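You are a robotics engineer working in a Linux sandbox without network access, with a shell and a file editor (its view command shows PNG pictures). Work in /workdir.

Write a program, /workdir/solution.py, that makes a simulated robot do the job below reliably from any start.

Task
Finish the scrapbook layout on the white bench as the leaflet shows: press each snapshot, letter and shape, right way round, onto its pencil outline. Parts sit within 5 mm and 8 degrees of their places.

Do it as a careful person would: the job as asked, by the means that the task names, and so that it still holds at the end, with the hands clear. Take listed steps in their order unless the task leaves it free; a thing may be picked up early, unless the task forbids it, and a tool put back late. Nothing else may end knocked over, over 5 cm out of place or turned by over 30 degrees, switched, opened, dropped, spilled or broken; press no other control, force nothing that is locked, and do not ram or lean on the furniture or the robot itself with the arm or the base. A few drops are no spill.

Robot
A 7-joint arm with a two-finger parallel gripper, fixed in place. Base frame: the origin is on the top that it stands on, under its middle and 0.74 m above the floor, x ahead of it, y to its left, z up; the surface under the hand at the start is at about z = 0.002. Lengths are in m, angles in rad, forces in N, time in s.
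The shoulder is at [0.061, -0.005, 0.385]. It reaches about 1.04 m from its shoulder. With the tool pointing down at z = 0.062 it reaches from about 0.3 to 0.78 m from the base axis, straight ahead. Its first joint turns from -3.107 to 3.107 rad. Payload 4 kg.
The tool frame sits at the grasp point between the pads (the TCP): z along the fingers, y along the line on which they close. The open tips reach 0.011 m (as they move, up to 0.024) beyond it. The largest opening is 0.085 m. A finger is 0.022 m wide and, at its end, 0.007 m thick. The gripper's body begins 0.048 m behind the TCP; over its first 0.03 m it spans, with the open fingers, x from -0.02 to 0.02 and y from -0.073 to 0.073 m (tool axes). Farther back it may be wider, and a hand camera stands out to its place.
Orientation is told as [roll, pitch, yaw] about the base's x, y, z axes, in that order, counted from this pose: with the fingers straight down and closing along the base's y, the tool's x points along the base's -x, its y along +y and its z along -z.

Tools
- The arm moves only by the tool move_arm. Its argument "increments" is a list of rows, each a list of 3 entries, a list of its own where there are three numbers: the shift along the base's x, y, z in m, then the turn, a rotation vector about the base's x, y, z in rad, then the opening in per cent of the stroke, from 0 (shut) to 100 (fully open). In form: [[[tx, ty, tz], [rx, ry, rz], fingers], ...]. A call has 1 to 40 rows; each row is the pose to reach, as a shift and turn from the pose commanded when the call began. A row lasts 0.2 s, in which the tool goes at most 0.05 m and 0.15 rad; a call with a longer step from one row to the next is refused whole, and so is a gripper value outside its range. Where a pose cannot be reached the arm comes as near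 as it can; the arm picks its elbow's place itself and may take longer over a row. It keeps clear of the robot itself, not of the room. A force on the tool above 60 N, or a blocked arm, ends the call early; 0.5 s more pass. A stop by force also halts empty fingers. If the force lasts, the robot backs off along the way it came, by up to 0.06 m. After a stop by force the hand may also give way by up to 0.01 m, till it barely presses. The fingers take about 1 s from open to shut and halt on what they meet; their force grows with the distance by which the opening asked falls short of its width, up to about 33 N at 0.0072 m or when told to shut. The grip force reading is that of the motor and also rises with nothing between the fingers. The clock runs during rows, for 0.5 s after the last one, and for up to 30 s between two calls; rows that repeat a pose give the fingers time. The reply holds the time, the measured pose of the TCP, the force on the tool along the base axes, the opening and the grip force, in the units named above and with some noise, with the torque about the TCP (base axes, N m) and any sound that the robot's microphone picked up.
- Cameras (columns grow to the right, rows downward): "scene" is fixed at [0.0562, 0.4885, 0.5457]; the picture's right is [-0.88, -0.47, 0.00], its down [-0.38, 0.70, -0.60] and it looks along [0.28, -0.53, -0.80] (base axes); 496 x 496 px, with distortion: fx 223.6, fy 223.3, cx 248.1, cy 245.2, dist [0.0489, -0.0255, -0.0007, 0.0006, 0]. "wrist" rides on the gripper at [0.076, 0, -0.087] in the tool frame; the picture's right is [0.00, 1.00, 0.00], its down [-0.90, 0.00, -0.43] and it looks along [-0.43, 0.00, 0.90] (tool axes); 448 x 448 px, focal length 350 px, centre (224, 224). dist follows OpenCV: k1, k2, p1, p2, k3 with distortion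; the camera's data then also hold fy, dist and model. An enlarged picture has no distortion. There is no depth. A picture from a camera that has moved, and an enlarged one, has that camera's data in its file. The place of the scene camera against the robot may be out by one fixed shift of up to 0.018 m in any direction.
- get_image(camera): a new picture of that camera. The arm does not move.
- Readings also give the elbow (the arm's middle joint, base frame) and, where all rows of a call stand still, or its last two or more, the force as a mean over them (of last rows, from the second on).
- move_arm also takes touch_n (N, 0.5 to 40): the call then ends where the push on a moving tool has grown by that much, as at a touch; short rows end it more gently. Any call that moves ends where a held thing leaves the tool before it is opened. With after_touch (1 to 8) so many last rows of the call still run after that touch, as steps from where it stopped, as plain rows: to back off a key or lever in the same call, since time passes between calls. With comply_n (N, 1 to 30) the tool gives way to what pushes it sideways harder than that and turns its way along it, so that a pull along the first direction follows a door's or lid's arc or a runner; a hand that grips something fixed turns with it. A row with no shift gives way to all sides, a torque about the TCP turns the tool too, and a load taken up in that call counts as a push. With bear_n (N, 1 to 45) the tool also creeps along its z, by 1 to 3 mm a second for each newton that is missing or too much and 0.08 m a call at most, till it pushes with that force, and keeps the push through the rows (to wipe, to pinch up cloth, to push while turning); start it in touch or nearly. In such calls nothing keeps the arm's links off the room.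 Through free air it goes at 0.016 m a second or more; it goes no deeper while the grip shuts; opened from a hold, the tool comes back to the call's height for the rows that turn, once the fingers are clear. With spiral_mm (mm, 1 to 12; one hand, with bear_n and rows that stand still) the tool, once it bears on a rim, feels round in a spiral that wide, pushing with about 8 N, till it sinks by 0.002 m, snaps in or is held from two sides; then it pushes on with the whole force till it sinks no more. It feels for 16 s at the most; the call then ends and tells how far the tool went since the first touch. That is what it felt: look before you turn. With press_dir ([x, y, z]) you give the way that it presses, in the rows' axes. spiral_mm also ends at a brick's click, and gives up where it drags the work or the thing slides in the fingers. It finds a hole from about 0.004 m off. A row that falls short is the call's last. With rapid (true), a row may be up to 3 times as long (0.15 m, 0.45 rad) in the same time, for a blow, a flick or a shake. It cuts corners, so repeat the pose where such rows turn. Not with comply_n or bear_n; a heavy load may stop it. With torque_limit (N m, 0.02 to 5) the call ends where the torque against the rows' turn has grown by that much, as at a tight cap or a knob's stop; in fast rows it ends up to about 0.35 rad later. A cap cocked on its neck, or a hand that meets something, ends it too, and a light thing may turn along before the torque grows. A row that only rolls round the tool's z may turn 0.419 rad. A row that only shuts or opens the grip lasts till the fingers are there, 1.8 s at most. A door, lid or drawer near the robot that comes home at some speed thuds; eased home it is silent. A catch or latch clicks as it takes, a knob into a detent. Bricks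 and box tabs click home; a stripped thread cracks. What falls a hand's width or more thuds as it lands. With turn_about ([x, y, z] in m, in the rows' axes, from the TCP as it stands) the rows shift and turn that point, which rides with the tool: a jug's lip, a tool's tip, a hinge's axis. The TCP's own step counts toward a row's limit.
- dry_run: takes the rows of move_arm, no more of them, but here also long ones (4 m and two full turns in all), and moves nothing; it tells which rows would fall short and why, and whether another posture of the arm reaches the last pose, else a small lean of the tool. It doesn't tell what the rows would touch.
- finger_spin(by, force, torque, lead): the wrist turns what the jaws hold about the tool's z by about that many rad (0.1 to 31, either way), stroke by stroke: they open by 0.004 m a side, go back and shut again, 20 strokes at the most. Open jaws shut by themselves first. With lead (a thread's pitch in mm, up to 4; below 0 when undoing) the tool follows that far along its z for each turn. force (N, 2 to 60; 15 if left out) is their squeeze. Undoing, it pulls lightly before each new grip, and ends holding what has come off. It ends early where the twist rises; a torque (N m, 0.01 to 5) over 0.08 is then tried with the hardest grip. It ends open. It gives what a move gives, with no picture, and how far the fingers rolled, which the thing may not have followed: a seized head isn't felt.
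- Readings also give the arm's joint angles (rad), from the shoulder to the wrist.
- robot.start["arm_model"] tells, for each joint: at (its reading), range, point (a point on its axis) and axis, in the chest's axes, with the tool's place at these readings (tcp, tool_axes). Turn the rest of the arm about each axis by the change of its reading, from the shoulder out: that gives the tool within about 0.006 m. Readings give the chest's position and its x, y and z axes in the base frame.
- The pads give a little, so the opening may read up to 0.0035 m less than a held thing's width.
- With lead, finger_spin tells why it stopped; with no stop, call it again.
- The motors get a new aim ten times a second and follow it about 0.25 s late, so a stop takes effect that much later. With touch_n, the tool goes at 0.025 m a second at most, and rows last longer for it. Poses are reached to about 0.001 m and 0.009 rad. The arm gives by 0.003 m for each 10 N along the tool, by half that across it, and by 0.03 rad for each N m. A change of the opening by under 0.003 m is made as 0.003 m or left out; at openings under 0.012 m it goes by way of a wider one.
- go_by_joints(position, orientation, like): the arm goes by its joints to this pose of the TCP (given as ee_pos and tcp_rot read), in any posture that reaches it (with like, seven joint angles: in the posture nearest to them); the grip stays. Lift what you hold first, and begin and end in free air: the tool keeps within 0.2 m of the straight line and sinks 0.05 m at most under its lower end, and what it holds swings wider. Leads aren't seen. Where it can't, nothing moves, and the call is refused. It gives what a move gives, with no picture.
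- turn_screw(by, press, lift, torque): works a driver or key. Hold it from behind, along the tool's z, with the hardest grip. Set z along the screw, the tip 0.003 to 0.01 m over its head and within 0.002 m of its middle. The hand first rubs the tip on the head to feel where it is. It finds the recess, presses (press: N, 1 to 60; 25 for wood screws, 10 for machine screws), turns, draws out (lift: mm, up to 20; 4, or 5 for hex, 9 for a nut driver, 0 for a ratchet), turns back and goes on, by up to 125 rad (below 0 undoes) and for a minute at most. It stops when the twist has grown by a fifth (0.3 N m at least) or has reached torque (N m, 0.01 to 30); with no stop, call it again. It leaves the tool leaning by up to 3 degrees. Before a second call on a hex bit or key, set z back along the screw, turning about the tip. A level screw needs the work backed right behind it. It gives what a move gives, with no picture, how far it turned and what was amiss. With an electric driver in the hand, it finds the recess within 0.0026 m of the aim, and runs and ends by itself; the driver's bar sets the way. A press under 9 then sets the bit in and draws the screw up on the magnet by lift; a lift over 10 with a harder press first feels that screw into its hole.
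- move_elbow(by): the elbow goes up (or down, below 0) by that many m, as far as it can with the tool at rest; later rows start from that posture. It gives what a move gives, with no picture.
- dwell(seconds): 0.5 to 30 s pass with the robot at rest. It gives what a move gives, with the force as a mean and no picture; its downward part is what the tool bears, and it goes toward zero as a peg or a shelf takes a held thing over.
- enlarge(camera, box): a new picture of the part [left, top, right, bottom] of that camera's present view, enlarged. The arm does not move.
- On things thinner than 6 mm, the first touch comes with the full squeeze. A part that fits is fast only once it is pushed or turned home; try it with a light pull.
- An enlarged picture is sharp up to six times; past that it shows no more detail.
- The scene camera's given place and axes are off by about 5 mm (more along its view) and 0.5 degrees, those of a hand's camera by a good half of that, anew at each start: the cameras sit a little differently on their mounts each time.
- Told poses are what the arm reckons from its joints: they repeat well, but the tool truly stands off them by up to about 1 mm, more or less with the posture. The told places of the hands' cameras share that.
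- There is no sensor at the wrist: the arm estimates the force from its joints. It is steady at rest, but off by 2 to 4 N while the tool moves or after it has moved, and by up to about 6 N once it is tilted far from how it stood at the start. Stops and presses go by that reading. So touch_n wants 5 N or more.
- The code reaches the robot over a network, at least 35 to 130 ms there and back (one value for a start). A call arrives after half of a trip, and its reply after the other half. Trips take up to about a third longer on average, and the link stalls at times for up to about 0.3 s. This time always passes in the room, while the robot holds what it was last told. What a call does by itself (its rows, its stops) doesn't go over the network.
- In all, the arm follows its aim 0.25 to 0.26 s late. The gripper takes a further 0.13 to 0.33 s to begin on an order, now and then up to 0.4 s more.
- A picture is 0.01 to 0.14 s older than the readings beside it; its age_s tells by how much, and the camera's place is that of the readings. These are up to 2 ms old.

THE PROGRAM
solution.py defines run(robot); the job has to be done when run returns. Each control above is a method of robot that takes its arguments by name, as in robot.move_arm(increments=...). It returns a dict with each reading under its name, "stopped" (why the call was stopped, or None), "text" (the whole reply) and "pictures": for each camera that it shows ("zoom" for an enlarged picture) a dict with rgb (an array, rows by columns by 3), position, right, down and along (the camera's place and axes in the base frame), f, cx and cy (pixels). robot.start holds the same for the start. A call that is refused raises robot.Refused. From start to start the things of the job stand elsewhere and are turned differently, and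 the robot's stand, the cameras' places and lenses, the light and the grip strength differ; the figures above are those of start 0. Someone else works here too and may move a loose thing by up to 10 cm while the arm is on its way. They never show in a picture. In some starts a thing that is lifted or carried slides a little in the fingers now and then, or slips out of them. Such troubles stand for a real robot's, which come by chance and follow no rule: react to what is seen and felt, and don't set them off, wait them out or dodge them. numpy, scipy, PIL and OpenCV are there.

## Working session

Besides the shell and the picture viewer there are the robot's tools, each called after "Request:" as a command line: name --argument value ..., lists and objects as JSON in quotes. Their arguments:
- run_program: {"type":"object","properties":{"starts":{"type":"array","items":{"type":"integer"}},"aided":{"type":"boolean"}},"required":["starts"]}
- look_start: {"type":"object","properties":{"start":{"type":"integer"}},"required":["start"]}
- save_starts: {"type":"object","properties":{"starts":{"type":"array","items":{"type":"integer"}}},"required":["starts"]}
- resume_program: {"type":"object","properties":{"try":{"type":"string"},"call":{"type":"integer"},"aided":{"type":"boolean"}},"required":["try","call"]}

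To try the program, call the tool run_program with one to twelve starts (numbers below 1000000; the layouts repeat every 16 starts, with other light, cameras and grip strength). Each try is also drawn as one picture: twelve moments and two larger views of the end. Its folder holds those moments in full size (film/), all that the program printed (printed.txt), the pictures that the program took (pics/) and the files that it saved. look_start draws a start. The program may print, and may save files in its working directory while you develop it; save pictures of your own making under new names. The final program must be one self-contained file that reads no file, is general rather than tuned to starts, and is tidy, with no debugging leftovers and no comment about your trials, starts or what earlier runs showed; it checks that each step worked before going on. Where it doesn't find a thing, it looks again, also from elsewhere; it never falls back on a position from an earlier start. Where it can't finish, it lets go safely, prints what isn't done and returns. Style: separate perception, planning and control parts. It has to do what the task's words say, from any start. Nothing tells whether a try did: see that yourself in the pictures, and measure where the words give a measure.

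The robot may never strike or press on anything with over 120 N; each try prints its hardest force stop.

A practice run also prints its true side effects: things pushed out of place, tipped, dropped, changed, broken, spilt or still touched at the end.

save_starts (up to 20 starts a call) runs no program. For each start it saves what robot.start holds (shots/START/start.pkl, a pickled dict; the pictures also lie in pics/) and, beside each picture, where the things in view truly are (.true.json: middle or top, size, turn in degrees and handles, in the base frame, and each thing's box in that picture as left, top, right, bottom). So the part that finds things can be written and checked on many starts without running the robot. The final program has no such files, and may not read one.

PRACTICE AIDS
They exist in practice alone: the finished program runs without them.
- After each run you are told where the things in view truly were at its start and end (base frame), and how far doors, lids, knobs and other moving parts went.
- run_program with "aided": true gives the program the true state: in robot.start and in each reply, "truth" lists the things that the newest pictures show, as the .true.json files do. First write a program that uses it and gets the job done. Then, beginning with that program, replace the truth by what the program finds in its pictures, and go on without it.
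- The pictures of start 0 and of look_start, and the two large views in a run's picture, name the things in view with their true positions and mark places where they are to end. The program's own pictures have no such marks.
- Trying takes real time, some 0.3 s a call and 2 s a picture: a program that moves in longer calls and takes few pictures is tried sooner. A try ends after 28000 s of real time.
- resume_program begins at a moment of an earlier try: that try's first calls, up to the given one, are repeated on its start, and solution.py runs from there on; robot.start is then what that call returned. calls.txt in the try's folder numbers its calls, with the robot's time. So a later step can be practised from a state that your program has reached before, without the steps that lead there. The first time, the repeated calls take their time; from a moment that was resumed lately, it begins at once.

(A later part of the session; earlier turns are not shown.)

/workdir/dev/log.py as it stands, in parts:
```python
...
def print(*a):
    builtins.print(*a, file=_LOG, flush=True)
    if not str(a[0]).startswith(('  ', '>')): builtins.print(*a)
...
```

```bash
cd /workdir && cat src/e_job.py dev/log.py dev/show.py
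```

```text
# ======================================================================================
# The job
# ======================================================================================

GOOD = (2.5 * MM, 3 * MM, np.radians(4))        # a part that is off by more than this is laid again
ALLOWED = (4 * MM, 3 * MM, np.radians(6.5))     # the task's limits, less the doubt of the measurement
ATTEMPTS = 8                                    # for each part
TOUCH_FORCE, PRESS_FORCE = 5.0, 8.0             # N
SQUEEZE = 4.5 * MM
OVERVIEW = 0.34                                 # the camera's distance when it looks for things

# Points of the sheet's plane to look at: the mat on either side and the sheet, then all round.
STATIONS = [(-0.28, 0), (0.28, 0), (0, 0)] + list(itertools.product((-0.4, -0.2, 0, 0.2, 0.36), (-0.1, 0.1)))


class Job:
    def __init__(self, robot):
        self.arm = Arm(robot)
        self.cameras = Cameras(robot, self.arm)
        self.bench = Bench(self.arm.shoulder)
        self.pressed = set()
        self.failed_holds = []

    def run(self):
        """Work through the leaflet's steps, checking all that is laid after each."""
        self.retry("finding the sheet", self.find_sheet)
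        self.retry("finding the parts", lambda: self.survey(PARTS))
        self.bench.note_risers()
        due = []
        for step in STEPS:
            due += step
            for _ in range(3):
                for part in self.unfinished(due):
                    self.retry(f"laying the {part.name}", lambda: self.lay(part))
                self.retry("checking the sheet", lambda: self.review(due))
                if not self.unfinished(due):
                    break
            else:
                raise Setback("parts keep leaving their outlines")

    def retry(self, what, action):
        for _ in range(ATTEMPTS):
            try:
                return action()
            except Setback as setback:
                print(f"While {what}: {setback}")
                self.let_go()
        raise Setback(f"{what} failed")

    def is_on_outline(self, part, limits):
        pose = self.bench.poses.get(part)
        return pose is not None and is_near(pose, self.bench.goal(part), limits)

    def unfinished(self, parts):
        return [part for part in parts if part not in self.pressed or not self.is_on_outline(part, ALLOWED)]

    # ---------------------------------------------------------------- moving about

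    def travel(self, hand, opening=None):
        self.arm.follow(self.bench.free_route(self.arm.hand, hand), opening=opening)

    def look_at(self, point, distance, unlike=()):
        self.travel(self.bench.viewpoint(point, distance, self.arm.hand, unlike), STROKE)
        return self.cameras.hand()

    def rise(self):
        """Bring the fingertips straight up, to pass over everything on the bench."""
        floor = 0.0 if self.bench.sheet is None else self.bench.sheet[2]
        shortfall = floor + CARRY_HEIGHT - on_hand(self.arm.hand, lowest_corner(0, self.arm.hand[4]))[0, 2]
        if shortfall > MM:
            self.arm.follow([lifted(self.arm.hand, shortfall)], step=0.012)

    def lower_until_touch(self, depth, force=TOUCH_FORCE):
        """Feel the way straight down by at most `depth`; how far the hand went, or None without a touch."""
        start = self.arm.hand
        return start[2] - self.arm.hand[2] if self.arm.feel_towards(lifted(start, -depth), force) else None

    def let_go(self):
        """Set down what the fingers still hold, and free the hand."""
        try:
            self.arm.stay()
            if self.arm.is_gripping:
                tips = on_hand(self.arm.hand, lowest_corner(self.arm.width, self.arm.hand[4]))[0]
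                self.lower_until_touch(tips[2] - self.bench.sheet[2] + 3 * MM)
                self.arm.set_fingers(self.arm.width + 2 * FINGER_GAP)
            self.rise()
        except Setback as setback:
            print(f"While freeing the hand: {setback}")

    def withdraw(self):
        """End with the empty hand high over the sheet."""
        self.let_go()
        if self.bench.sheet is not None:
            try:
                self.travel(self.bench.viewpoint(self.bench.sheet, OVERVIEW, self.arm.hand), STROKE)
            except Setback as setback:
                print(f"While withdrawing: {setback}")

    # ---------------------------------------------------------------- looking

    def find_sheet(self):
        """Find the sheet, feel its height, and calibrate the hand camera on it."""
        bench = self.bench
        bench.sheet = self.glimpse_sheet()
        views, sides = [], []
        for distance in (OVERVIEW, 0.24, 0.2):
            views.append(self.look_at(bench.sheet, distance, unlike=sides))
            sides.append(self.arm.hand[3])
            if len(views) == 1:
                seen = measure_sheet(views[0], bench.sheet, 0.08)
                if seen is None:
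                    raise Setback("the hand camera does not see the sheet")
                bench.sheet = seen
        bench.sheet[2] = self.feel_sheet()
        bench.sheet, self.cameras.mount, agreement = calibrate(views, bench.sheet, self.cameras.mount)
        if agreement < 0.6:
            raise Setback("the pictures of the sheet disagree")

    def glimpse_sheet(self):
        """The sheet's rough pose, from the scene camera or else from the hand camera high over the bench."""
        if self.bench.sheet is None:
            score, pose = search(self.cameras.scene(), SHEET, np.array([0.3, 0, 0]), 0.55, 8 * MM, count=1)[0]
            if score > 0.6:
                return pose
        self.travel(lifted(self.arm.hand, max(0.0, 0.4 - self.arm.hand[2])))
        for bearing in (0.3, -0.2, 0.8):
            point = np.append(turned([0.34, 0], bearing), 0.0)
            pose = measure_sheet(self.look_at(point, 0.56), point, 0.25)
            if pose is not None:
                return pose
        raise Setback("the sheet is not to be seen")

    def feel_sheet(self):
        """The sheet's height, felt with the fingertips: the lowest touch that the pictures bear out."""
        for place in ((0.044, 0.04), (-0.044, 0.04), (0.055, 0.1)):
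            point = to_base(self.bench.sheet, place)
            touch = self.bench.touch_pose(point, self.arm.hand)
            self.travel(lifted(touch, CARRY_HEIGHT), opening=0)
            self.arm.set_fingers(0)
            depth = self.lower_until_touch(CARRY_HEIGHT + 0.012)
            height = point[2] + self.arm.hand[2] - touch[2]
            self.rise()
            if depth is not None and abs(height - point[2]) < 8 * MM:
                return height
        raise Setback("the fingertips do not meet the sheet where it is seen")

    def survey(self, parts, near=None):
        """Look for parts all over the bench, beginning near a point if one is given; those not found."""
        bench, missing = self.bench, list(parts)
        points = [to_base(bench.sheet, station) for station in STATIONS]
        if near is not None:
            points = sorted(points + [near[:3]], key=lambda point: np.linalg.norm(point - near[:3]))
        for point in points:
            if not missing:
                break
            view = self.look_at(point, OVERVIEW)
            for part in list(missing):
                pose = self.pick_out(view, part, point, bench.poses.get(part, bench.sheet)[3])
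                if pose is not None:
                    bench.poses[part] = pose
                    missing.remove(part)
        return missing

    def locate(self, part):
        if self.survey([part], near=self.bench.poses.get(part)):
            raise Setback(f"the {part.name} is not to be seen")

    def pick_out(self, view, part, point, yaw):
        """The part's pose in an overview, confirmed in an enlarged picture; or None."""
        level = np.append(point[:2], self.bench.sheet[2] + 0.01)
        for score, rough in search(view, part, level, 0.19, min(part.radius / 15, 2.5 * MM)):
            if score > 0.5 and self.bench.in_front_of_leaflet(rough):
                close = self.cameras.enlarged(view, rough, 1.8 * part.radius)
                pose = measure_part(close, part, np.append(rough[:3], yaw), 8 * MM)
                if pose is not None:
                    return pose
        return None

    def see(self, part, span=0.02):
        """Measure a part again from where the hand is; look for it if it is no longer there."""
        pose = measure_part(self.cameras.hand(), part, self.bench.poses[part], span)
        if pose is None:
            self.locate(part)
        else:
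            self.bench.poses[part] = pose
        return pose is not None

    def review(self, parts):
        """Look at the whole sheet from above, and closely at any laid part that does not seem right."""
        bench = self.bench
        view = self.look_at(bench.sheet, OVERVIEW)
        sheet = measure_sheet(view, bench.sheet, 0.02)
        if sheet is None or not is_near(sheet, bench.sheet, (4 * MM, 8 * MM, 0.02)):
            self.find_sheet()
            view, sheet = self.look_at(bench.sheet, OVERVIEW), bench.sheet
        for part in parts:
            expected = outline_pose(sheet, part)
            pose = measure_part(view, part, expected, 8 * MM)
            if pose is None or not is_near(pose, expected, (3 * MM, 8 * MM, GOOD[2])):
                self.travel(bench.viewpoint(bench.poses[part], 0.2, self.arm.hand))
                self.see(part)

    # ---------------------------------------------------------------- handling

    def lay(self, part):
        """Bring a part onto its outline and press it there."""
        bench = self.bench
        self.pressed.discard(part)
        if part not in bench.poses:
            self.locate(part)
        for other in bench.parts_on_outline(part):
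            self.put_aside(other)
        if not self.is_on_outline(part, GOOD) and not bench.plans(part, bench.goal(part), self.arm.hand):
            self.put_aside(part)
        for limits in (GOOD, GOOD, ALLOWED):
            if not self.is_on_outline(part, limits):
                self.move(part, bench.goal(part))
            if self.is_on_outline(part, limits):
                self.press(part)
            if self.is_on_outline(part, limits):
                self.pressed.add(part)
                return
        raise Setback("it does not stay on its outline")

    def put_aside(self, part):
        """Set a part down upright on a free spot of the mat."""
        self.pressed.discard(part)
        for spot in self.bench.free_spots(part)[:20]:
            if self.bench.plans(part, spot, self.arm.hand):
                return self.move(part, spot)
        raise Setback(f"there is no way to put the {part.name} aside")

    def move(self, part, goal):
        """Take a part, set it down at a goal, and look where it lies."""
        plan = self.approach(part, goal)
        source = self.bench.poses[part]
        try:
            self.grasp(part, plan.hold)
            self.carry(part, plan.hold, ending(source, goal, plan))
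        except Setback as setback:
            self.failed_holds.append(plan.hold)
            if self.arm.is_gripping:
                self.carry(part, plan.hold, source)
            self.rise()
            self.survey(PARTS if isinstance(setback, Obstacle) else [part], near=self.arm.hand[:3] * [1, 1, 0])
            raise
        self.step_back(part)

    def approach(self, part, goal):
        """Bring the open hand close over a part, in a hold that can be kept up to the goal; that plan."""
        bench = self.bench
        for _ in range(ATTEMPTS):
            expected = bench.poses[part]
            plans = bench.plans(part, goal, self.arm.hand, self.failed_holds)
            if not plans:
                raise Setback(f"the {part.name} lies where no hold reaches both it and its place")
            plan = plans[0]
            try:
                self.travel(backed_off(gripping(part, expected, plan.hold), CLOSE_LOOK),
                            plan.hold.grip.width + 2 * FINGER_GAP)
            except Setback:
                self.failed_holds.append(plan.hold)
                raise
            if self.see(part) and is_near(bench.poses[part], expected, (8 * MM, 0.01, 0.15)):
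                path = bench.whole_path(part, goal, plan)
                if bench.strain(path).max() < 4 * MM and self.arm.can_follow(path):
                    return plan
                self.failed_holds.append(plan.hold)
        raise Setback(f"no hold on the {part.name} can be reached")

    def grasp(self, part, hold):
        hand = gripping(part, self.bench.poses[part], hold)
        self.arm.follow([lifted(hand, 0.015)], step=0.02)
        if self.arm.feel_towards(hand, TOUCH_FORCE + 2) and self.arm.hand[2] > hand[2] + 2 * MM:
            raise Obstacle("the fingers met something beside it")
        for squeeze in (SQUEEZE, SQUEEZE + 3.5 * MM, SQUEEZE + 7 * MM):
            self.arm.set_fingers(hold.grip.width - squeeze)
            if self.arm.is_gripping:
                return
        self.arm.set_fingers(hold.grip.width + 2 * FINGER_GAP)
        raise Setback("the fingers closed on nothing")

    def carry(self, part, hold, goal):
        """Carry the held part low over to a goal, line it up by sight, and set it down by touch."""
        arm, bench = self.arm, self.bench
        over, down = bench.carrying(part, goal, hold), gripping(part, goal, hold)
        arm.follow([lifted(arm.hand, max(0.0, bench.carrying(part, bench.poses[part], hold)[2] - arm.hand[2]))], step=0.01)
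        arm.follow(bench.route(arm.hand, over), step=0.025)
        if not arm.is_gripping:
            raise Setback("it slipped out of the fingers")
        expected = raised(goal, over[2] - down[2])
        held = measure_part(self.cameras.hand(), part, expected, 0.015)
        if held is not None:
            down = lifted(aligned(arm.hand, held, goal), down[2] - arm.hand[2])
        margin = 0.009
        arm.follow([lifted(down, over[2] - down[2] - 0.01), lifted(down, margin)], step=0.01)
        self.lower_until_touch(margin + 4 * MM)
        if arm.hand[2] > down[2] + 3.5 * MM:
            self.lower_until_touch(arm.hand[2] - down[2] + 2 * MM, TOUCH_FORCE + 3)
        if arm.hand[2] > down[2] + 4.5 * MM:
            raise Obstacle("something lies under it")
        arm.set_fingers(hold.grip.width + 2 * FINGER_GAP)
        bench.poses[part] = goal

    def step_back(self, part):
        """Lift the hand off a part and look at it."""
        look = backed_off(self.arm.hand, CLOSE_LOOK)
        self.arm.follow([lifted(self.arm.hand, 0.015)], step=0.01)
        self.arm.follow([look], step=0.02, opening=part.grips[0].width + 2 * FINGER_GAP)
        self.see(part)

    def press(self, part):
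        """Press the middle of a part down with the shut fingertips."""
        arm = self.arm
        touch = self.bench.touch_pose(self.bench.poses[part], arm.hand)
        self.travel(lifted(touch, 0.025), opening=0)
        arm.follow([lifted(touch, 0.008)], step=0.01)
        arm.set_fingers(0)
        idle = arm.stay()
        self.lower_until_touch(0.012)
        for _ in range(4):
            arm.follow([lifted(arm.hand, -1.5 * MM)])
            if arm.stay(rows=4) - idle > PRESS_FORCE:
                return self.step_back(part)
        raise Setback("the fingertips do not bear on it")


def run(robot):
    job = Job(robot)
    try:
        job.run()
    except Setback as setback:
        print(f"Giving up: {setback}")
    job.withdraw()
    left = job.unfinished(PARTS)
    print("Not done: " + ", ".join(part.name for part in left) if left else "All parts are pressed onto their outlines.")


# ---- development logging ----
import pickle, time, traceback
np.set_printoptions(precision=4, suppress=True, linewidth=220)
_TRUTH = {}
import builtins
_LOG = open('log.txt', 'w')
def print(*a):
    builtins.print(*a, file=_LOG, flush=True)
    if not str(a[0]).startswith(('  ', '>')): builtins.print(*a)
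class _Spy:
    def __init__(s, robot):
        s._r = robot; s.start = robot.start; s.Refused = robot.Refused; s.n = 0; s.last = None; s.store = []
    def __getattr__(s, name):
        f = getattr(s._r, name)
        def call(**kw):
            s.n += 1
            r = f(**kw)
            t = r.get('truth')
            if t:
                for x in (t if isinstance(t, list) else t['things']): _TRUTH[x['name']] = x
            if name == 'move_arm':
                s.last = {k: r[k] for k in ('ee_pos', 'tcp_rot')}
                extra = [x for x in r['text'].split('\n') if not x.startswith(('t:','ee_pos','tcp_rot','ft_force','torque','gripper_w','grasp_f','joint','elbow','chest','stopped in row'))]
                print(f"  #{s.n} t{r['t']} n{len(kw['increments'])}{'T' if 'touch_n' in kw else ''}", r['ee_pos'], r['tcp_rot'], 'F', r['ft_force'], 'w', r['gripper_width'], r['grasp_force'], 'q', np.round(r['joint angles'], 2).tolist(), 'el', np.round(r['elbow'], 2).tolist(), (r['stopped'] or '')[:110], extra or '')
            elif name == 'dry_run':
                if 'every row is in reach' not in r['text']: print(f'  #{s.n} dry', len(kw['increments']), r['text'][:400])
            else:
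                s.store.append((s.n, name, {k: v for k, v in r.items() if k != 'text'}, s.last))
            return r
        return call
def _true(part):
    n = part.name.lower()
    key = 'foam sticker ' + n[-1] if n.startswith('letter') else n.split()[0] + ' framed' if 'snapshot' in n else 'foam ' + n
    for k, t in _TRUTH.items():
        if k.endswith(key) or k.startswith(key): return t
_bs = best_sighting
def best_sighting(view, part, guess, span):
    s = _bs(view, part, guess, span); t = _true(part); e = ''
    if t: e = 'err ' + str(np.round([1e3*(s.pose[0]-t['centre'][0]), 1e3*(s.pose[1]-t['centre'][1]), 1e3*(s.pose[2]-t['foot_top_z'][1]), np.degrees(wrapped(s.pose[3]-np.radians(t['yaw'])))], 1)) + f" tilt {t['tilt']}"
    print(f'    sight {part.name} {s.pose} like {s.likeness:.2f} share {s.edge_share:.2f} dguess', np.round((s.pose-guess)*[1e3,1e3,1e3,57.3],1), e)
    return s
_cal = calibrate
def calibrate(*a):
    r = _cal(*a); print('    calibrate', a[1], '->', r[0], (r[1]-a[2])*1e3, r[2]); return r
def _wrap(name):
    f = getattr(Job, name)
    def g(self, *a, **k):
        print('>', name, *[getattr(x, 'name', None) or (f'grip {np.degrees(x.grip.angle):.0f} twist {x.twist:.2f} lean {x.lean}' if isinstance(x, Hold) else '') for x in a])
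        return f(self, *a, **k)
    setattr(Job, name, g)
for _n in ('find_sheet', 'survey', 'review', 'lay', 'put_aside', 'approach', 'grasp', 'carry', 'press', 'let_go', 'withdraw'): _wrap(_n)
_run = run
def run(robot):
    spy = _Spy(robot); t = time.time()
    try: _run(spy)
    except Exception: print(traceback.format_exc())
    print('real', round(time.time() - t), 'cpu', round(time.process_time()), 'calls', spy.n)
    pickle.dump(spy.store, open('store.pkl', 'wb'))
import pickle,sys,numpy as np
from PIL import Image
S={n:(name,r,last) for n,name,r,last in pickle.load(open(sys.argv[1]+'/store.pkl','rb'))}
ims=[]
for n in sys.argv[2:]:
    p=list(S[int(n)][1]['pictures'].values())[0]['rgb']; ims.append(np.array(Image.fromarray(p).resize((448,448))))
while len(ims)%3 and len(ims)>3: ims.append(np.zeros_like(ims[0]))
Image.fromarray(np.vstack([np.hstack(ims[i:i+3]) for i in range(0,len(ims),3)])).save('v/a.png')
```

```bash
cd /workdir && ls runs runs/008_start0 && python3 - <<'E'
import pickle,numpy as np
s=pickle.load(open('shots/0/start.pkl','rb'))
print(s.keys())
print(s['arm_model'])
for i in range(16):
    s=pickle.load(open(f'shots/{i}/start.pkl','rb'))
    print(i,s['ee_pos'],s['tcp_rot'],s['joint angles'],s['elbow'],s['chest position'])
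E
grep -n "sight\|^>" runs/008_start0/log.txt | head -150
```

```text
runs:
002_start3
003_start0
004_start0
005_start0
006_start0
007_start0
008_start0

runs/008_start0:
calls.txt
film
film.png
log.txt
pics
printed.txt
solution.py
store.pkl
dict_keys(['stopped', 'text', 't', 'ee_pos', 'tcp_rot', 'ft_force', 'torque', 'gripper_width', 'grasp_force', 'joint angles', 'elbow', 'chest position', 'chest axes', 'pictures', 'arm_model'])
{'at': [0.20787, 0.40963, -0.44995, 1.81287, 0.21328, 0.96621, 2.39616], 'range': [[-3.05433, 3.05433], [-2.19911, 2.19911], [-3.05433, 3.05433], [0.03491, 2.53073], [-3.05433, 3.05433], [-2.04204, 2.04204], [-3.05433, 3.05433]], 'point': [[0.06, 0.0, -0.1283], [0.0611, -0.0053, 0.0], [0.1444, 0.0058, 0.193], [0.2227, 0.0282, 0.3871], [0.3449, 0.1498, 0.2698], [0.4088, 0.2091, 0.2096], [0.4088, 0.2092, 0.0422]], 'axis': [[0.0, 0.0, 1.0], [-0.2064, 0.9785, 0.0], [-0.3896, -0.0822, -0.9173], [-0.5762, 0.7987, 0.1732], [-0.6041, -0.559, 0.568], [-0.6797, 0.7335, -0.001], [-0.001, 0.0004, 1.0]], 'slides': [False, False, False, False, False, False, False], 'tcp': [0.409, 0.2091, -0.0999], 'tool_axes': [[-1.0, -0.002, -0.001], [-0.002, 1.0, -0.0004], [0.001, -0.0004, -1.0]]}
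0 [0.4087, 0.2094, 0.285] [0.0, -0.002, 0.002] [0.208, 0.41, -0.45, 1.813, 0.213, 0.967, 2.396] [0.2229, 0.028, 0.7721] [0.0, -0.0, 0.3847]
1 [0.0511, 0.4652, 0.2769] [0.0, 0.0, -0.002] [1.482, 0.504, -0.157, 1.637, 0.091, 1.009, 1.473] [0.0829, 0.2011, 0.7541] [-0.0001, -0.0, 0.3846]
2 [0.4312, 0.278, 0.2502] [-0.002, 0.002, 0.002] [0.426, 0.559, -0.323, 1.674, 0.208, 0.946, 2.318] [0.2641, 0.0858, 0.7429] [0.0, -0.0002, 0.3848]
3 [0.4945, 0.0277, 0.3352] [0.0, 0.0, 0.0] [-0.648, 0.648, -1.187, 1.616, 0.62, 1.304, 2.503] [0.253, -0.1581, 0.724] [0.0001, 0.0001, 0.3848]
4 [0.1991, 0.385, 0.3288] [0.0, 0.0, 0.0] [1.161, 0.319, -0.079, 1.735, 0.028, 1.087, 1.894] [0.117, 0.1189, 0.784] [-0.0001, -0.0001, 0.3849]
5 [0.543, 0.0195, 0.2707] [0.0, 0.0, 0.0] [-0.532, 0.771, -1.012, 1.562, 0.688, 1.199, 2.529] [0.305, -0.1539, 0.6899] [-0.0001, -0.0002, 0.3847]
6 [0.404, 0.1196, 0.2573] [0.0, -0.002, 0.0] [-0.236, 0.44, -0.761, 1.981, 0.394, 0.871, 2.403] [0.2288, -0.0479, 0.7671] [-0.0001, -0.0002, 0.3848]
7 [0.4969, 0.2203, 0.3385] [0.0, -0.002, -0.002] [0.089, 0.56, -0.625, 1.431, 0.335, 1.257, 2.396] [0.2799, 0.0127, 0.7429] [-0.0002, -0.0, 0.3848]
8 [0.4087, 0.2804, 0.2556] [0.0, 0.0, 0.0] [0.557, 0.499, -0.169, 1.73, 0.101, 0.922, 2.375] [0.2331, 0.101, 0.755] [0.0001, 0.0001, 0.3849]
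9 [0.2328, 0.3565, 0.278] [0.0, 0.0, 0.001] [0.997, 0.365, -0.157, 1.866, 0.07, 0.916, 1.957] [0.145, 0.122, 0.7783] [0.0002, -0.0, 0.3849]
10 [0.4736, 0.2663, 0.3186] [0.0, 0.0, 0.0] [0.33, 0.539, -0.384, 1.464, 0.209, 1.178, 2.396] [0.2642, 0.0641, 0.747] [0.0001, -0.0001, 0.3847]
11 [0.3807, 0.186, 0.3306] [0.0, 0.0, 0.0] [0.079, 0.283, -0.559, 1.836, 0.169, 1.072, 2.44] [0.1741, 0.0031, 0.7901] [-0.0001, -0.0, 0.3846]
12 [0.318, 0.2949, 0.3141] [0.002, 0.0, 0.0] [0.77, 0.302, -0.101, 1.819, 0.035, 1.023, 2.257] [0.1531, 0.0831, 0.7869] [-0.0, -0.0, 0.3849]
13 [0.2348, 0.3574, 0.3148] [0.0, 0.0, 0.0] [1.035, 0.314, -0.101, 1.798, 0.037, 1.031, 1.991] [0.131, 0.108, 0.7851] [0.0002, 0.0, 0.3847]
14 [0.5416, 0.0418, 0.2399] [0.0, 0.0, 0.0] [-0.471, 0.806, -0.976, 1.604, 0.721, 1.129, 2.456] [0.3241, -0.1429, 0.6801] [0.0001, -0.0001, 0.3847]
15 [0.5393, 0.071, 0.3256] [0.0, -0.004, 0.0] [-0.415, 0.684, -0.998, 1.47, 0.585, 1.302, 2.51] [0.2959, -0.1128, 0.714] [0.0, 0.0, 0.3846]
1:> find_sheet
11:> survey 
13:    sight letter P [0.3185 0.4764 0.018  4.7086] like 0.99 share 1.00 dguess [ 0.  -1.7  3.9  0.1] err [ 0.5 -0.6  0.  -0.2] tilt 0
14:    sight letter O [0.2403 0.3454 0.0182 4.7096] like 0.99 share 1.00 dguess [1.7 0.1 4.  0.2] err [ 0.3  0.4  0.2 -0.2] tilt 0
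15:    sight letter R [0.3962 0.476  0.0187 4.7099] like 0.99 share 1.00 dguess [-1.  -0.8  4.5  0.2] err [ 0.2 -1.   0.7 -0.1] tilt 0
16:    sight letter C [0.3183 0.4107 0.0189 4.7075] like 0.99 share 1.00 dguess [ 0.5 -1.   4.8  0.1] err [ 0.3 -0.3  0.9 -0.3] tilt 0
17:    sight letter N [0.3179 0.345  0.018  4.7095] like 0.99 share 1.00 dguess [0.9 0.2 3.9 0.2] err [-0.1 -0.   0.  -0.2] tilt 0
18:    sight letter U [0.3957 0.4103 0.0195 4.7086] like 0.99 share 1.00 dguess [-1.5  0.3  5.4  0.1] err [-0.3 -0.7  1.5 -0.2] tilt 0
19:    sight letter F [0.2407 0.4769 0.0174 4.705 ] like 0.98 share 1.00 dguess [ 1.9 -1.   3.2 -0.1] err [ 0.7 -0.1 -0.6 -0.4] tilt 0
20:    sight flower [0.3956 0.3447 0.0191 4.7081] like 0.89 share 0.98 dguess [-1.4 -0.3  4.9  0.1] err [-0.4 -0.3  0.1 -0.2] tilt 0
21:    sight heart [0.2378 0.4111 0.0185 4.7069] like 0.96 share 1.00 dguess [0.  0.5 4.3 0.1] err [ 0.8  0.1  0.5 -0.3] tilt 0
23:    sight green snapshot [ 0.2705 -0.2109  0.0177  4.7075] like 0.90 share 1.00 dguess [-0.4 -0.9  3.5  0.1] err [ 0.5 -0.9  0.7 -0.3] tilt 0
24:    sight pink snapshot [ 0.2709 -0.1162  0.0171  4.7082] like 0.87 share 1.00 dguess [-0.  -1.1  2.9  0.1] err [ 0.9 -1.2  0.1 -0.2] tilt 0
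25:    sight teal snapshot [ 0.3902 -0.1637  0.0186  4.7082] like 0.85 share 1.00 dguess [-0.8 -1.2  4.4  0.1] err [ 0.2 -1.7  1.6 -0.2] tilt 0
26:> lay green snapshot
27:> approach green snapshot 
29:    sight green snapshot [ 0.2704 -0.2105  0.0176  4.7081] like 0.88 share 0.99 dguess [-0.1  0.4 -0.1  0. ] err [ 0.4 -0.5  0.6 -0.2] tilt 0
30:> grasp green snapshot grip 0 twist -7.85 lean 0.0
34:> carry green snapshot grip 0 twist -7.85 lean 0.0 
37:    sight green snapshot [0.3083 0.0324 0.0378 4.7053] like 0.85 share 1.00 dguess [-1.3  0.5 -0.4 -0. ] err [ 0.3  0.4 -0.2 -0.4] tilt 0
43:    sight green snapshot [0.3105 0.0314 0.0108 4.7056] like 0.91 share 1.00 dguess [ 0.8 -0.5  0.6 -0. ] err [ 0.5 -0.6  0.8 -0.4] tilt 0
44:> press green snapshot
56:    sight green snapshot [0.3104 0.0314 0.011  4.7052] like 0.91 share 0.99 dguess [-0.  -0.1  0.2 -0. ] err [ 0.4 -0.6  1.  -0.4] tilt 0
57:> lay pink snapshot
58:> approach pink snapshot 
60:    sight pink snapshot [ 0.2704 -0.1155  0.0175  4.7083] like 0.84 share 1.00 dguess [-0.6  0.7  0.4  0. ] err [ 0.4 -0.5  0.5 -0.2] tilt 0
61:> grasp pink snapshot grip 0 twist -7.85 lean -0.1
65:> carry pink snapshot grip 0 twist -7.85 lean -0.1 
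68:    sight pink snapshot [0.3096 0.12   0.0382 4.6975] like 0.82 share 1.00 dguess [-0.6  0.1  0.1 -0.5] err [0.6 0.  0.2 0.1] tilt 0
74:    sight pink snapshot [0.3101 0.1193 0.0106 4.7056] like 0.85 share 0.98 dguess [-0.2 -0.6  0.5 -0. ] err [ 0.1 -0.7  0.6 -0.4] tilt 0
75:> press pink snapshot
87:    sight pink snapshot [0.3101 0.1195 0.0108 4.7061] like 0.85 share 1.00 dguess [0.  0.2 0.2 0. ] err [ 0.1 -0.5  0.8 -0.4] tilt 0
88:> lay teal snapshot
89:> approach teal snapshot 
91:    sight teal snapshot [ 0.3908 -0.1626  0.0177  4.7079] like 0.85 share 1.00 dguess [ 0.6  1.1 -0.9 -0. ] err [ 0.8 -0.6  0.7 -0.3] tilt 0
92:> grasp teal snapshot grip 0 twist -7.85 lean 0.0
96:> carry teal snapshot grip 0 twist -7.85 lean 0.0 
99:    sight teal snapshot [0.3098 0.2075 0.0377 4.6948] like 0.84 share 1.00 dguess [-1.  -0.5 -0.5 -0.6] err [-0.2 -0.5 -0.3 -0. ] tilt 0
105:    sight teal snapshot [0.3118 0.2078 0.0108 4.7098] like 0.83 share 1.00 dguess [ 1.  -0.2  0.7  0.2] err [-0.2 -0.2  0.8 -0.1] tilt 0
106:> press teal snapshot
118:    sight teal snapshot [0.3124 0.2077 0.0114 4.7108] like 0.83 share 0.97 dguess [ 0.6 -0.   0.5  0.1] err [ 0.4 -0.3  1.4 -0.1] tilt 0
119:> review 
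121:    sight green snapshot [0.311  0.0321 0.014  4.6997] like 0.90 share 0.63 dguess [ 1.   0.7  4.  -0.3] err [ 1.   0.1  4.  -0.7] tilt 0
123:    sight green snapshot [0.3105 0.0318 0.0115 4.706 ] like 0.91 share 0.99 dguess [0.1 0.5 0.5 0. ] err [ 0.5 -0.2  1.5 -0.4] tilt 0
124:    sight pink snapshot [0.3113 0.1192 0.0142 4.7079] like 0.82 share 0.69 dguess [ 0.6 -0.2  4.2  0.2] err [ 1.3 -0.8  4.2 -0.3] tilt 0
125:    sight teal snapshot [0.3136 0.2057 0.0145 4.7087] like 0.76 share 0.83 dguess [ 2.3 -1.7  4.5  0.2] err [ 1.6 -2.3  4.5 -0.2] tilt 0
126:> lay letter P
127:> approach letter P 
130:    sight letter P [0.3179 0.4777 0.0182 4.7056] like 0.98 share 0.97 dguess [-0.6  1.2  0.2 -0.2] err [-0.1  0.7  0.2 -0.4] tilt 0
133:    sight letter P [0.3181 0.4774 0.0182 4.7063] like 0.98 share 0.99 dguess [ 0.2 -0.3 -0.1  0. ] err [ 0.1  0.4  0.2 -0.4] tilt 0
137:    sight letter P [0.3177 0.4768 0.0186 4.7051] like 0.98 share 1.00 dguess [-0.4 -0.6  0.4 -0.1] err [-0.3 -0.2  0.6 -0.4] tilt 0
138:> grasp letter P grip 90 twist -9.42 lean 0.0
142:> carry letter P grip 90 twist -9.42 lean 0.0 
145:    sight letter P [0.4159 0.1091 0.037  4.697 ] like 0.80 share 0.48 dguess [-0.9  1.2 -2.1 -0.5] err [-0.1  1.1 -1.   0.1] tilt 1
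151:    sight letter P [0.4169 0.1075 0.011  4.7009] like 0.98 share 1.00 dguess [ 0.  -0.4 -0.1 -0.3] err [-0.1 -0.5  0.  -0.7] tilt 0
152:> press letter P
164:    sight letter P [0.417  0.1076 0.0112 4.6988] like 0.98 share 1.00 dguess [ 0.1  0.1  0.2 -0.1] err [-0.  -0.4  0.2 -0.8] tilt 0
165:> lay letter O
166:> approach letter O 
169:    sight letter O [0.2398 0.3457 0.0183 4.7024] like 0.98 share 1.00 dguess [-0.5  0.3  0.1 -0.4] err [-0.2  0.7  0.3 -0.6] tilt 0
170:> grasp letter O grip 90 twist -6.28 lean 0.0
174:> carry letter O grip 90 twist -6.28 lean 0.0 
177:    sight letter O [0.4174 0.1433 0.0322 4.6914] like 0.77 share 0.47 dguess [ 0.3 -4.3 -7.  -0.8] err [ 0.4 -4.7 -6.8 -1.2] tilt 0
183:    sight letter O [0.4172 0.1481 0.0117 4.7085] like 0.98 share 0.98 dguess [0.1 0.6 0.5 0.1] err [ 0.2  0.1  0.7 -0.2] tilt 0
184:> press letter O
198:    sight letter O [0.4177 0.1479 0.0111 4.7119] like 0.98 share 0.99 dguess [ 0.5 -0.2 -0.5  0.2] err [ 0.7 -0.1  0.1 -0. ] tilt 0
199:> lay letter R
200:> approach letter R 
202:    sight letter R [0.3963 0.4777 0.0186 4.7114] like 0.98 share 0.93 dguess [ 0.1  1.8 -0.   0.1] err [ 0.3  0.7  0.6 -0.1] tilt 0
203:> grasp letter R grip 90 twist -6.28 lean 0.0
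208:> carry letter R grip 90 twist -6.28 lean 0.0 
211:    sight letter R [0.4157 0.1891 0.0388 4.7293] like 0.71 share 0.45 dguess [-1.7  1.5 -0.4  1.3] err [-0.3  0.1 -0.2  1. ] tilt 1
217:    sight letter R [0.4179 0.1897 0.0113 4.7125] like 0.98 share 0.97 dguess [0.6 2.1 0.2 0.4] err [ 0.9 -0.3  0.3  0. ] tilt 0
218:> press letter R
230:    sight letter R [0.418  0.1895 0.0111 4.7096] like 0.98 share 0.95 dguess [ 0.1 -0.2 -0.2 -0.2] err [ 1.  -0.5  0.1 -0.2] tilt 0
231:> lay letter C
232:> approach letter C 
234:    sight letter C [0.318  0.4119 0.0187 4.7032] like 0.98 share 0.97 dguess [-0.3  1.3 -0.3 -0.2] err [-0.   0.9  0.7 -0.5] tilt 0
235:> grasp letter C grip 90 twist -6.28 lean 0.0
239:> carry letter C grip 90 twist -6.28 lean 0.0 
242:    sight letter C [0.4175 0.221  0.0302 4.6808] like 0.80 share 0.52 dguess [-0.1 -6.6 -8.9 -1.4] err [ 0.5 -5.  -8.8 -1.8] tilt 0
248:    sight letter C [0.4181 0.2276 0.0117 4.6951] like 0.98 share 0.94 dguess [ 0.5  0.   0.5 -0.6] err [ 0.1  0.6  0.7 -1. ] tilt 0
249:> press letter C
263:    sight letter C [0.4183 0.2273 0.012  4.6961] like 0.98 share 0.96 dguess [ 0.2 -0.3  0.3  0.1] err [ 0.3  0.3  1.  -0.9] tilt 0
264:> review 
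266:    sight green snapshot [0.3107 0.0343 0.0147 4.7095] like 0.88 share 0.60 dguess [0.6 1.6 4.1 0.2] err [-0.3  2.3  4.7 -0.2] tilt 0
269:> let_go
271:> review 
273:    sight green snapshot [0.3109 0.0341 0.0143 4.705 ] like 0.87 share 0.74 dguess [ 0.4  0.9  3.9 -0.1] err [-0.1  2.1  4.3 -0.4] tilt 0
274:    sight pink snapshot [0.3111 0.121  0.015  4.7054] like 0.81 share 0.65 dguess [ 0.1 -0.2  4.6 -0. ] err [ 1.1  1.   5.  -0.4] tilt 0
277:> let_go
279:> review 
281:    sight green snapshot [0.3111 0.0339 0.0148 4.7045] like 0.86 share 0.71 dguess [ 0.4  1.1  4.  -0.1] err [ 0.1  1.9  4.8 -0.5] tilt 0
282:    sight pink snapshot [0.3112 0.1212 0.0149 4.7067] like 0.82 share 0.69 dguess [-0.   0.4  4.2  0. ] err [ 1.2  1.2  4.9 -0.3] tilt 0
283:    sight teal snapshot [0.3135 0.2079 0.0154 4.7106] like 0.76 share 0.86 dguess [ 1.7 -1.   4.6  0.3] err [ 1.5 -1.1  5.4 -0.1] tilt 0
284:    sight letter P [0.4172 0.1079 0.0119 4.7   ] like 0.96 share 1.00 dguess [-0.6 -0.9  0.1 -0.3] err [ 0.2 -0.1  0.9 -0.7] tilt 0
285:    sight letter O [0.4173 0.1473 0.0112 4.7041] like 0.96 share 1.00 dguess [-0.8 -1.1 -0.5 -0.1] err [ 0.3 -0.7  0.2 -0.5] tilt 0
286:    sight letter R [0.4178 0.189  0.0119 4.712 ] like 0.95 share 0.92 dguess [-0.6  0.5  0.1  0.4] err [ 0.8 -1.   0.9 -0. ] tilt 0
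287:    sight letter C [0.418  0.2258 0.0125 4.7083] like 0.96 share 1.00 dguess [-0.6 -2.6  0.8  0.1] err [ 0.  -1.2  1.5 -0.2] tilt 0
288:> lay letter N
289:> approach letter N 
291:    sight letter N [0.3182 0.3448 0.0181 4.7117] like 0.98 share 0.95 dguess [ 0.4 -0.2  0.1  0.1] err [ 0.2 -0.2  0.1 -0. ] tilt 0
292:> grasp letter N grip 90 twist -6.28 lean 0.7
296:> carry letter N grip 90 twist -6.28 lean 0.7 
299:> survey 
301:    sight letter N [0.3147 0.3459 0.0178 4.7801] like 0.99 share 1.00 dguess [-0.9 -0.2  3.7  3.9] err [ 0.7  0.9 -0.2 -0.1] tilt 0
303:> let_go
305:> lay letter N
306:> approach letter N 
309:    sight letter N [0.3144 0.3458 0.0185 4.7819] like 0.97 share 0.96 dguess [-0.3 -0.1  0.6  0.1] err [ 0.4  0.8  0.5 -0. ] tilt 0
310:> grasp letter N grip 90 twist -9.42 lean 0.6
314:> carry letter N grip 90 twist -9.42 lean 0.6 
317:    sight letter N [0.2003 0.0115 0.0391 4.7043] like 0.79 share 0.62 dguess [-2.5 -0.9 -0.1 -0.1] err [-1.7  0.5  0.1 -0.5] tilt 0
323:    sight letter N [0.2029 0.0114 0.0109 4.705 ] like 0.97 share 0.93 dguess [ 0.1 -1.  -0.3 -0.1] err [-0.1  0.4 -0.1 -0.4] tilt 0
324:> press letter N
338:    sight letter N [0.2032 0.011  0.0111 4.7059] like 0.98 share 0.90 dguess [ 0.3 -0.4  0.2  0. ] err [ 0.2 -0.   0.1 -0.4] tilt 0
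339:> lay letter U
340:> approach letter U 
342:    sight letter U [0.3958 0.4115 0.0192 4.7087] like 0.97 share 0.99 dguess [ 0.1  1.3 -0.3  0. ] err [-0.2  0.5  1.2 -0.2] tilt 0
343:> grasp letter U grip 90 twist -9.42 lean 0.5
347:> carry letter U grip 90 twist -9.42 lean 0.5 
350:    sight letter U [0.2004 0.0521 0.0394 4.702 ] like 0.80 share 0.67 dguess [-2.7 -0.3  0.2 -0.2] err [-1.6  0.1  0.4 -0.6] tilt 0
351:    sight letter P [0.204  0.0502 0.0383 7.8193] like 0.44 share 0.30 dguess [  3.7  -1.8  -1.1 178.6] err [-213.   -57.8   27.3  178. ] tilt 0
352:    sight letter O [0.2026 0.0525 0.0284 4.4988] like 0.67 share 0.38 dguess [  2.3   0.4 -11.  -11.6] err [-214.4  -95.5   17.4  -12.2] tilt 0
353:    sight letter R [0.2005 0.0525 0.0386 4.695 ] like 0.51 share 0.28 dguess [ 0.1  0.5 -0.8 -0.4] err [-216.5 -136.5   27.6   -1. ] tilt 0
354:    sight letter C [0.2028 0.053  0.0276 4.5779] like 0.62 share 0.31 dguess [  2.5   0.9 -11.8  -7.1] err [-215.2 -174.    16.6   -7.7] tilt 0
355:    sight letter N [0.2006 0.0522 0.0376 4.699 ] like 0.57 share 0.34 dguess [ 0.2  0.2 -1.8 -0.2] err [-2.4 41.2 26.6 -0.8] tilt 0
356:    sight letter F [0.2018 0.0573 0.0408 5.3756] like 0.33 share 0.12 dguess [ 1.5  5.3  1.4 38.6] err [ -38.2 -419.7   22.8   38. ] tilt 0
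362:    sight letter U [0.2052 0.0523 0.0114 4.7021] like 0.98 share 0.99 dguess [ 2.1 -0.1  0.3 -0.2] err [ 0.2  0.3  0.4 -0.6] tilt 0
363:> press letter U
375:    sight letter U [0.205  0.0521 0.0115 4.7013] like 0.98 share 0.99 dguess [-0.1 -0.1  0.  -0. ] err [ 0.   0.1  0.5 -0.6] tilt 0
376:> lay letter F
377:> approach letter F 
379:    sight letter F [0.2395 0.4775 0.018  4.7081] like 0.98 share 0.98 dguess [-1.2  0.6  0.6  0.2] err [-0.5  0.5  0.  -0.2] tilt 0
380:> grasp letter F grip 90 twist -9.42 lean 0.4
384:> carry letter F grip 90 twist -9.42 lean 0.4 
387:    sight letter F [0.2012 0.0919 0.04   4.7052] like 0.78 share 0.58 dguess [-2.1 -0.3  0.8 -0. ] err [-1.8 -0.1  1.  -0.4] tilt 0
393:    sight letter F [0.2034 0.0914 0.0109 4.6976] like 0.98 share 0.98 dguess [ 0.  -0.9 -0.3 -0.5] err [ 0.4  0.4 -0.1 -0.8] tilt 0
394:> press letter F
408:    sight letter F [0.2036 0.0914 0.0104 4.6966] like 0.98 share 1.00 dguess [ 0.2  0.  -0.5 -0.1] err [ 0.6  0.4 -0.6 -0.9] tilt 0
409:> review 
411:    sight green snapshot [0.3111 0.0315 0.0146 4.7038] like 0.88 share 0.64 dguess [ 0.6  0.1  3.9 -0.2] err [ 0.1 -0.5  4.6 -0.5] tilt 0
413:    sight green snapshot [0.3107 0.0316 0.0112 4.707 ] like 0.92 share 1.00 dguess [ 0.1 -0.3 -0.3  0.1] err [-0.3 -0.4  1.2 -0.3] tilt 0
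414:    sight pink snapshot [0.3113 0.1181 0.015  4.7054] like 0.80 share 0.80 dguess [ 0.3 -1.3  4.4 -0.1] err [ 1.3 -1.9  5.  -0.4] tilt 0
415:    sight teal snapshot [0.3135 0.205  0.0151 4.7109] like 0.73 share 0.78 dguess [ 2.1 -2.4  4.5  0.2] err [ 1.5 -3.   5.1 -0.1] tilt 0
417:    sight teal snapshot [0.3124 0.208  0.0117 4.7117] like 0.83 share 1.00 dguess [0.  0.3 0.4 0.1] err [ 0.4  0.   1.7 -0. ] tilt 0
418:    sight letter P [0.4171 0.1065 0.0117 4.7029] like 0.96 share 0.99 dguess [-0.4 -1.   0.1 -0.2] err [ 0.1 -1.5  0.7 -0.5] tilt 0
419:    sight letter O [0.4169 0.146  0.0114 4.72  ] like 0.96 share 1.00 dguess [-0.9 -1.1 -0.2  0.7] err [-0.1 -1.   0.4  0.4] tilt 0
420:    sight letter R [0.4174 0.1876 0.0115 4.7143] like 0.95 share 0.90 dguess [-0.6  0.5 -0.1  0.4] err [ 0.4 -1.4  0.5  0.1] tilt 0
421:    sight letter P [0.4174 0.1887 0.0116 4.7128] like 0.82 share 0.66 dguess [-0.   1.   0.  -0.1] err [ 0.4 80.7  0.6  0. ] tilt 0
```

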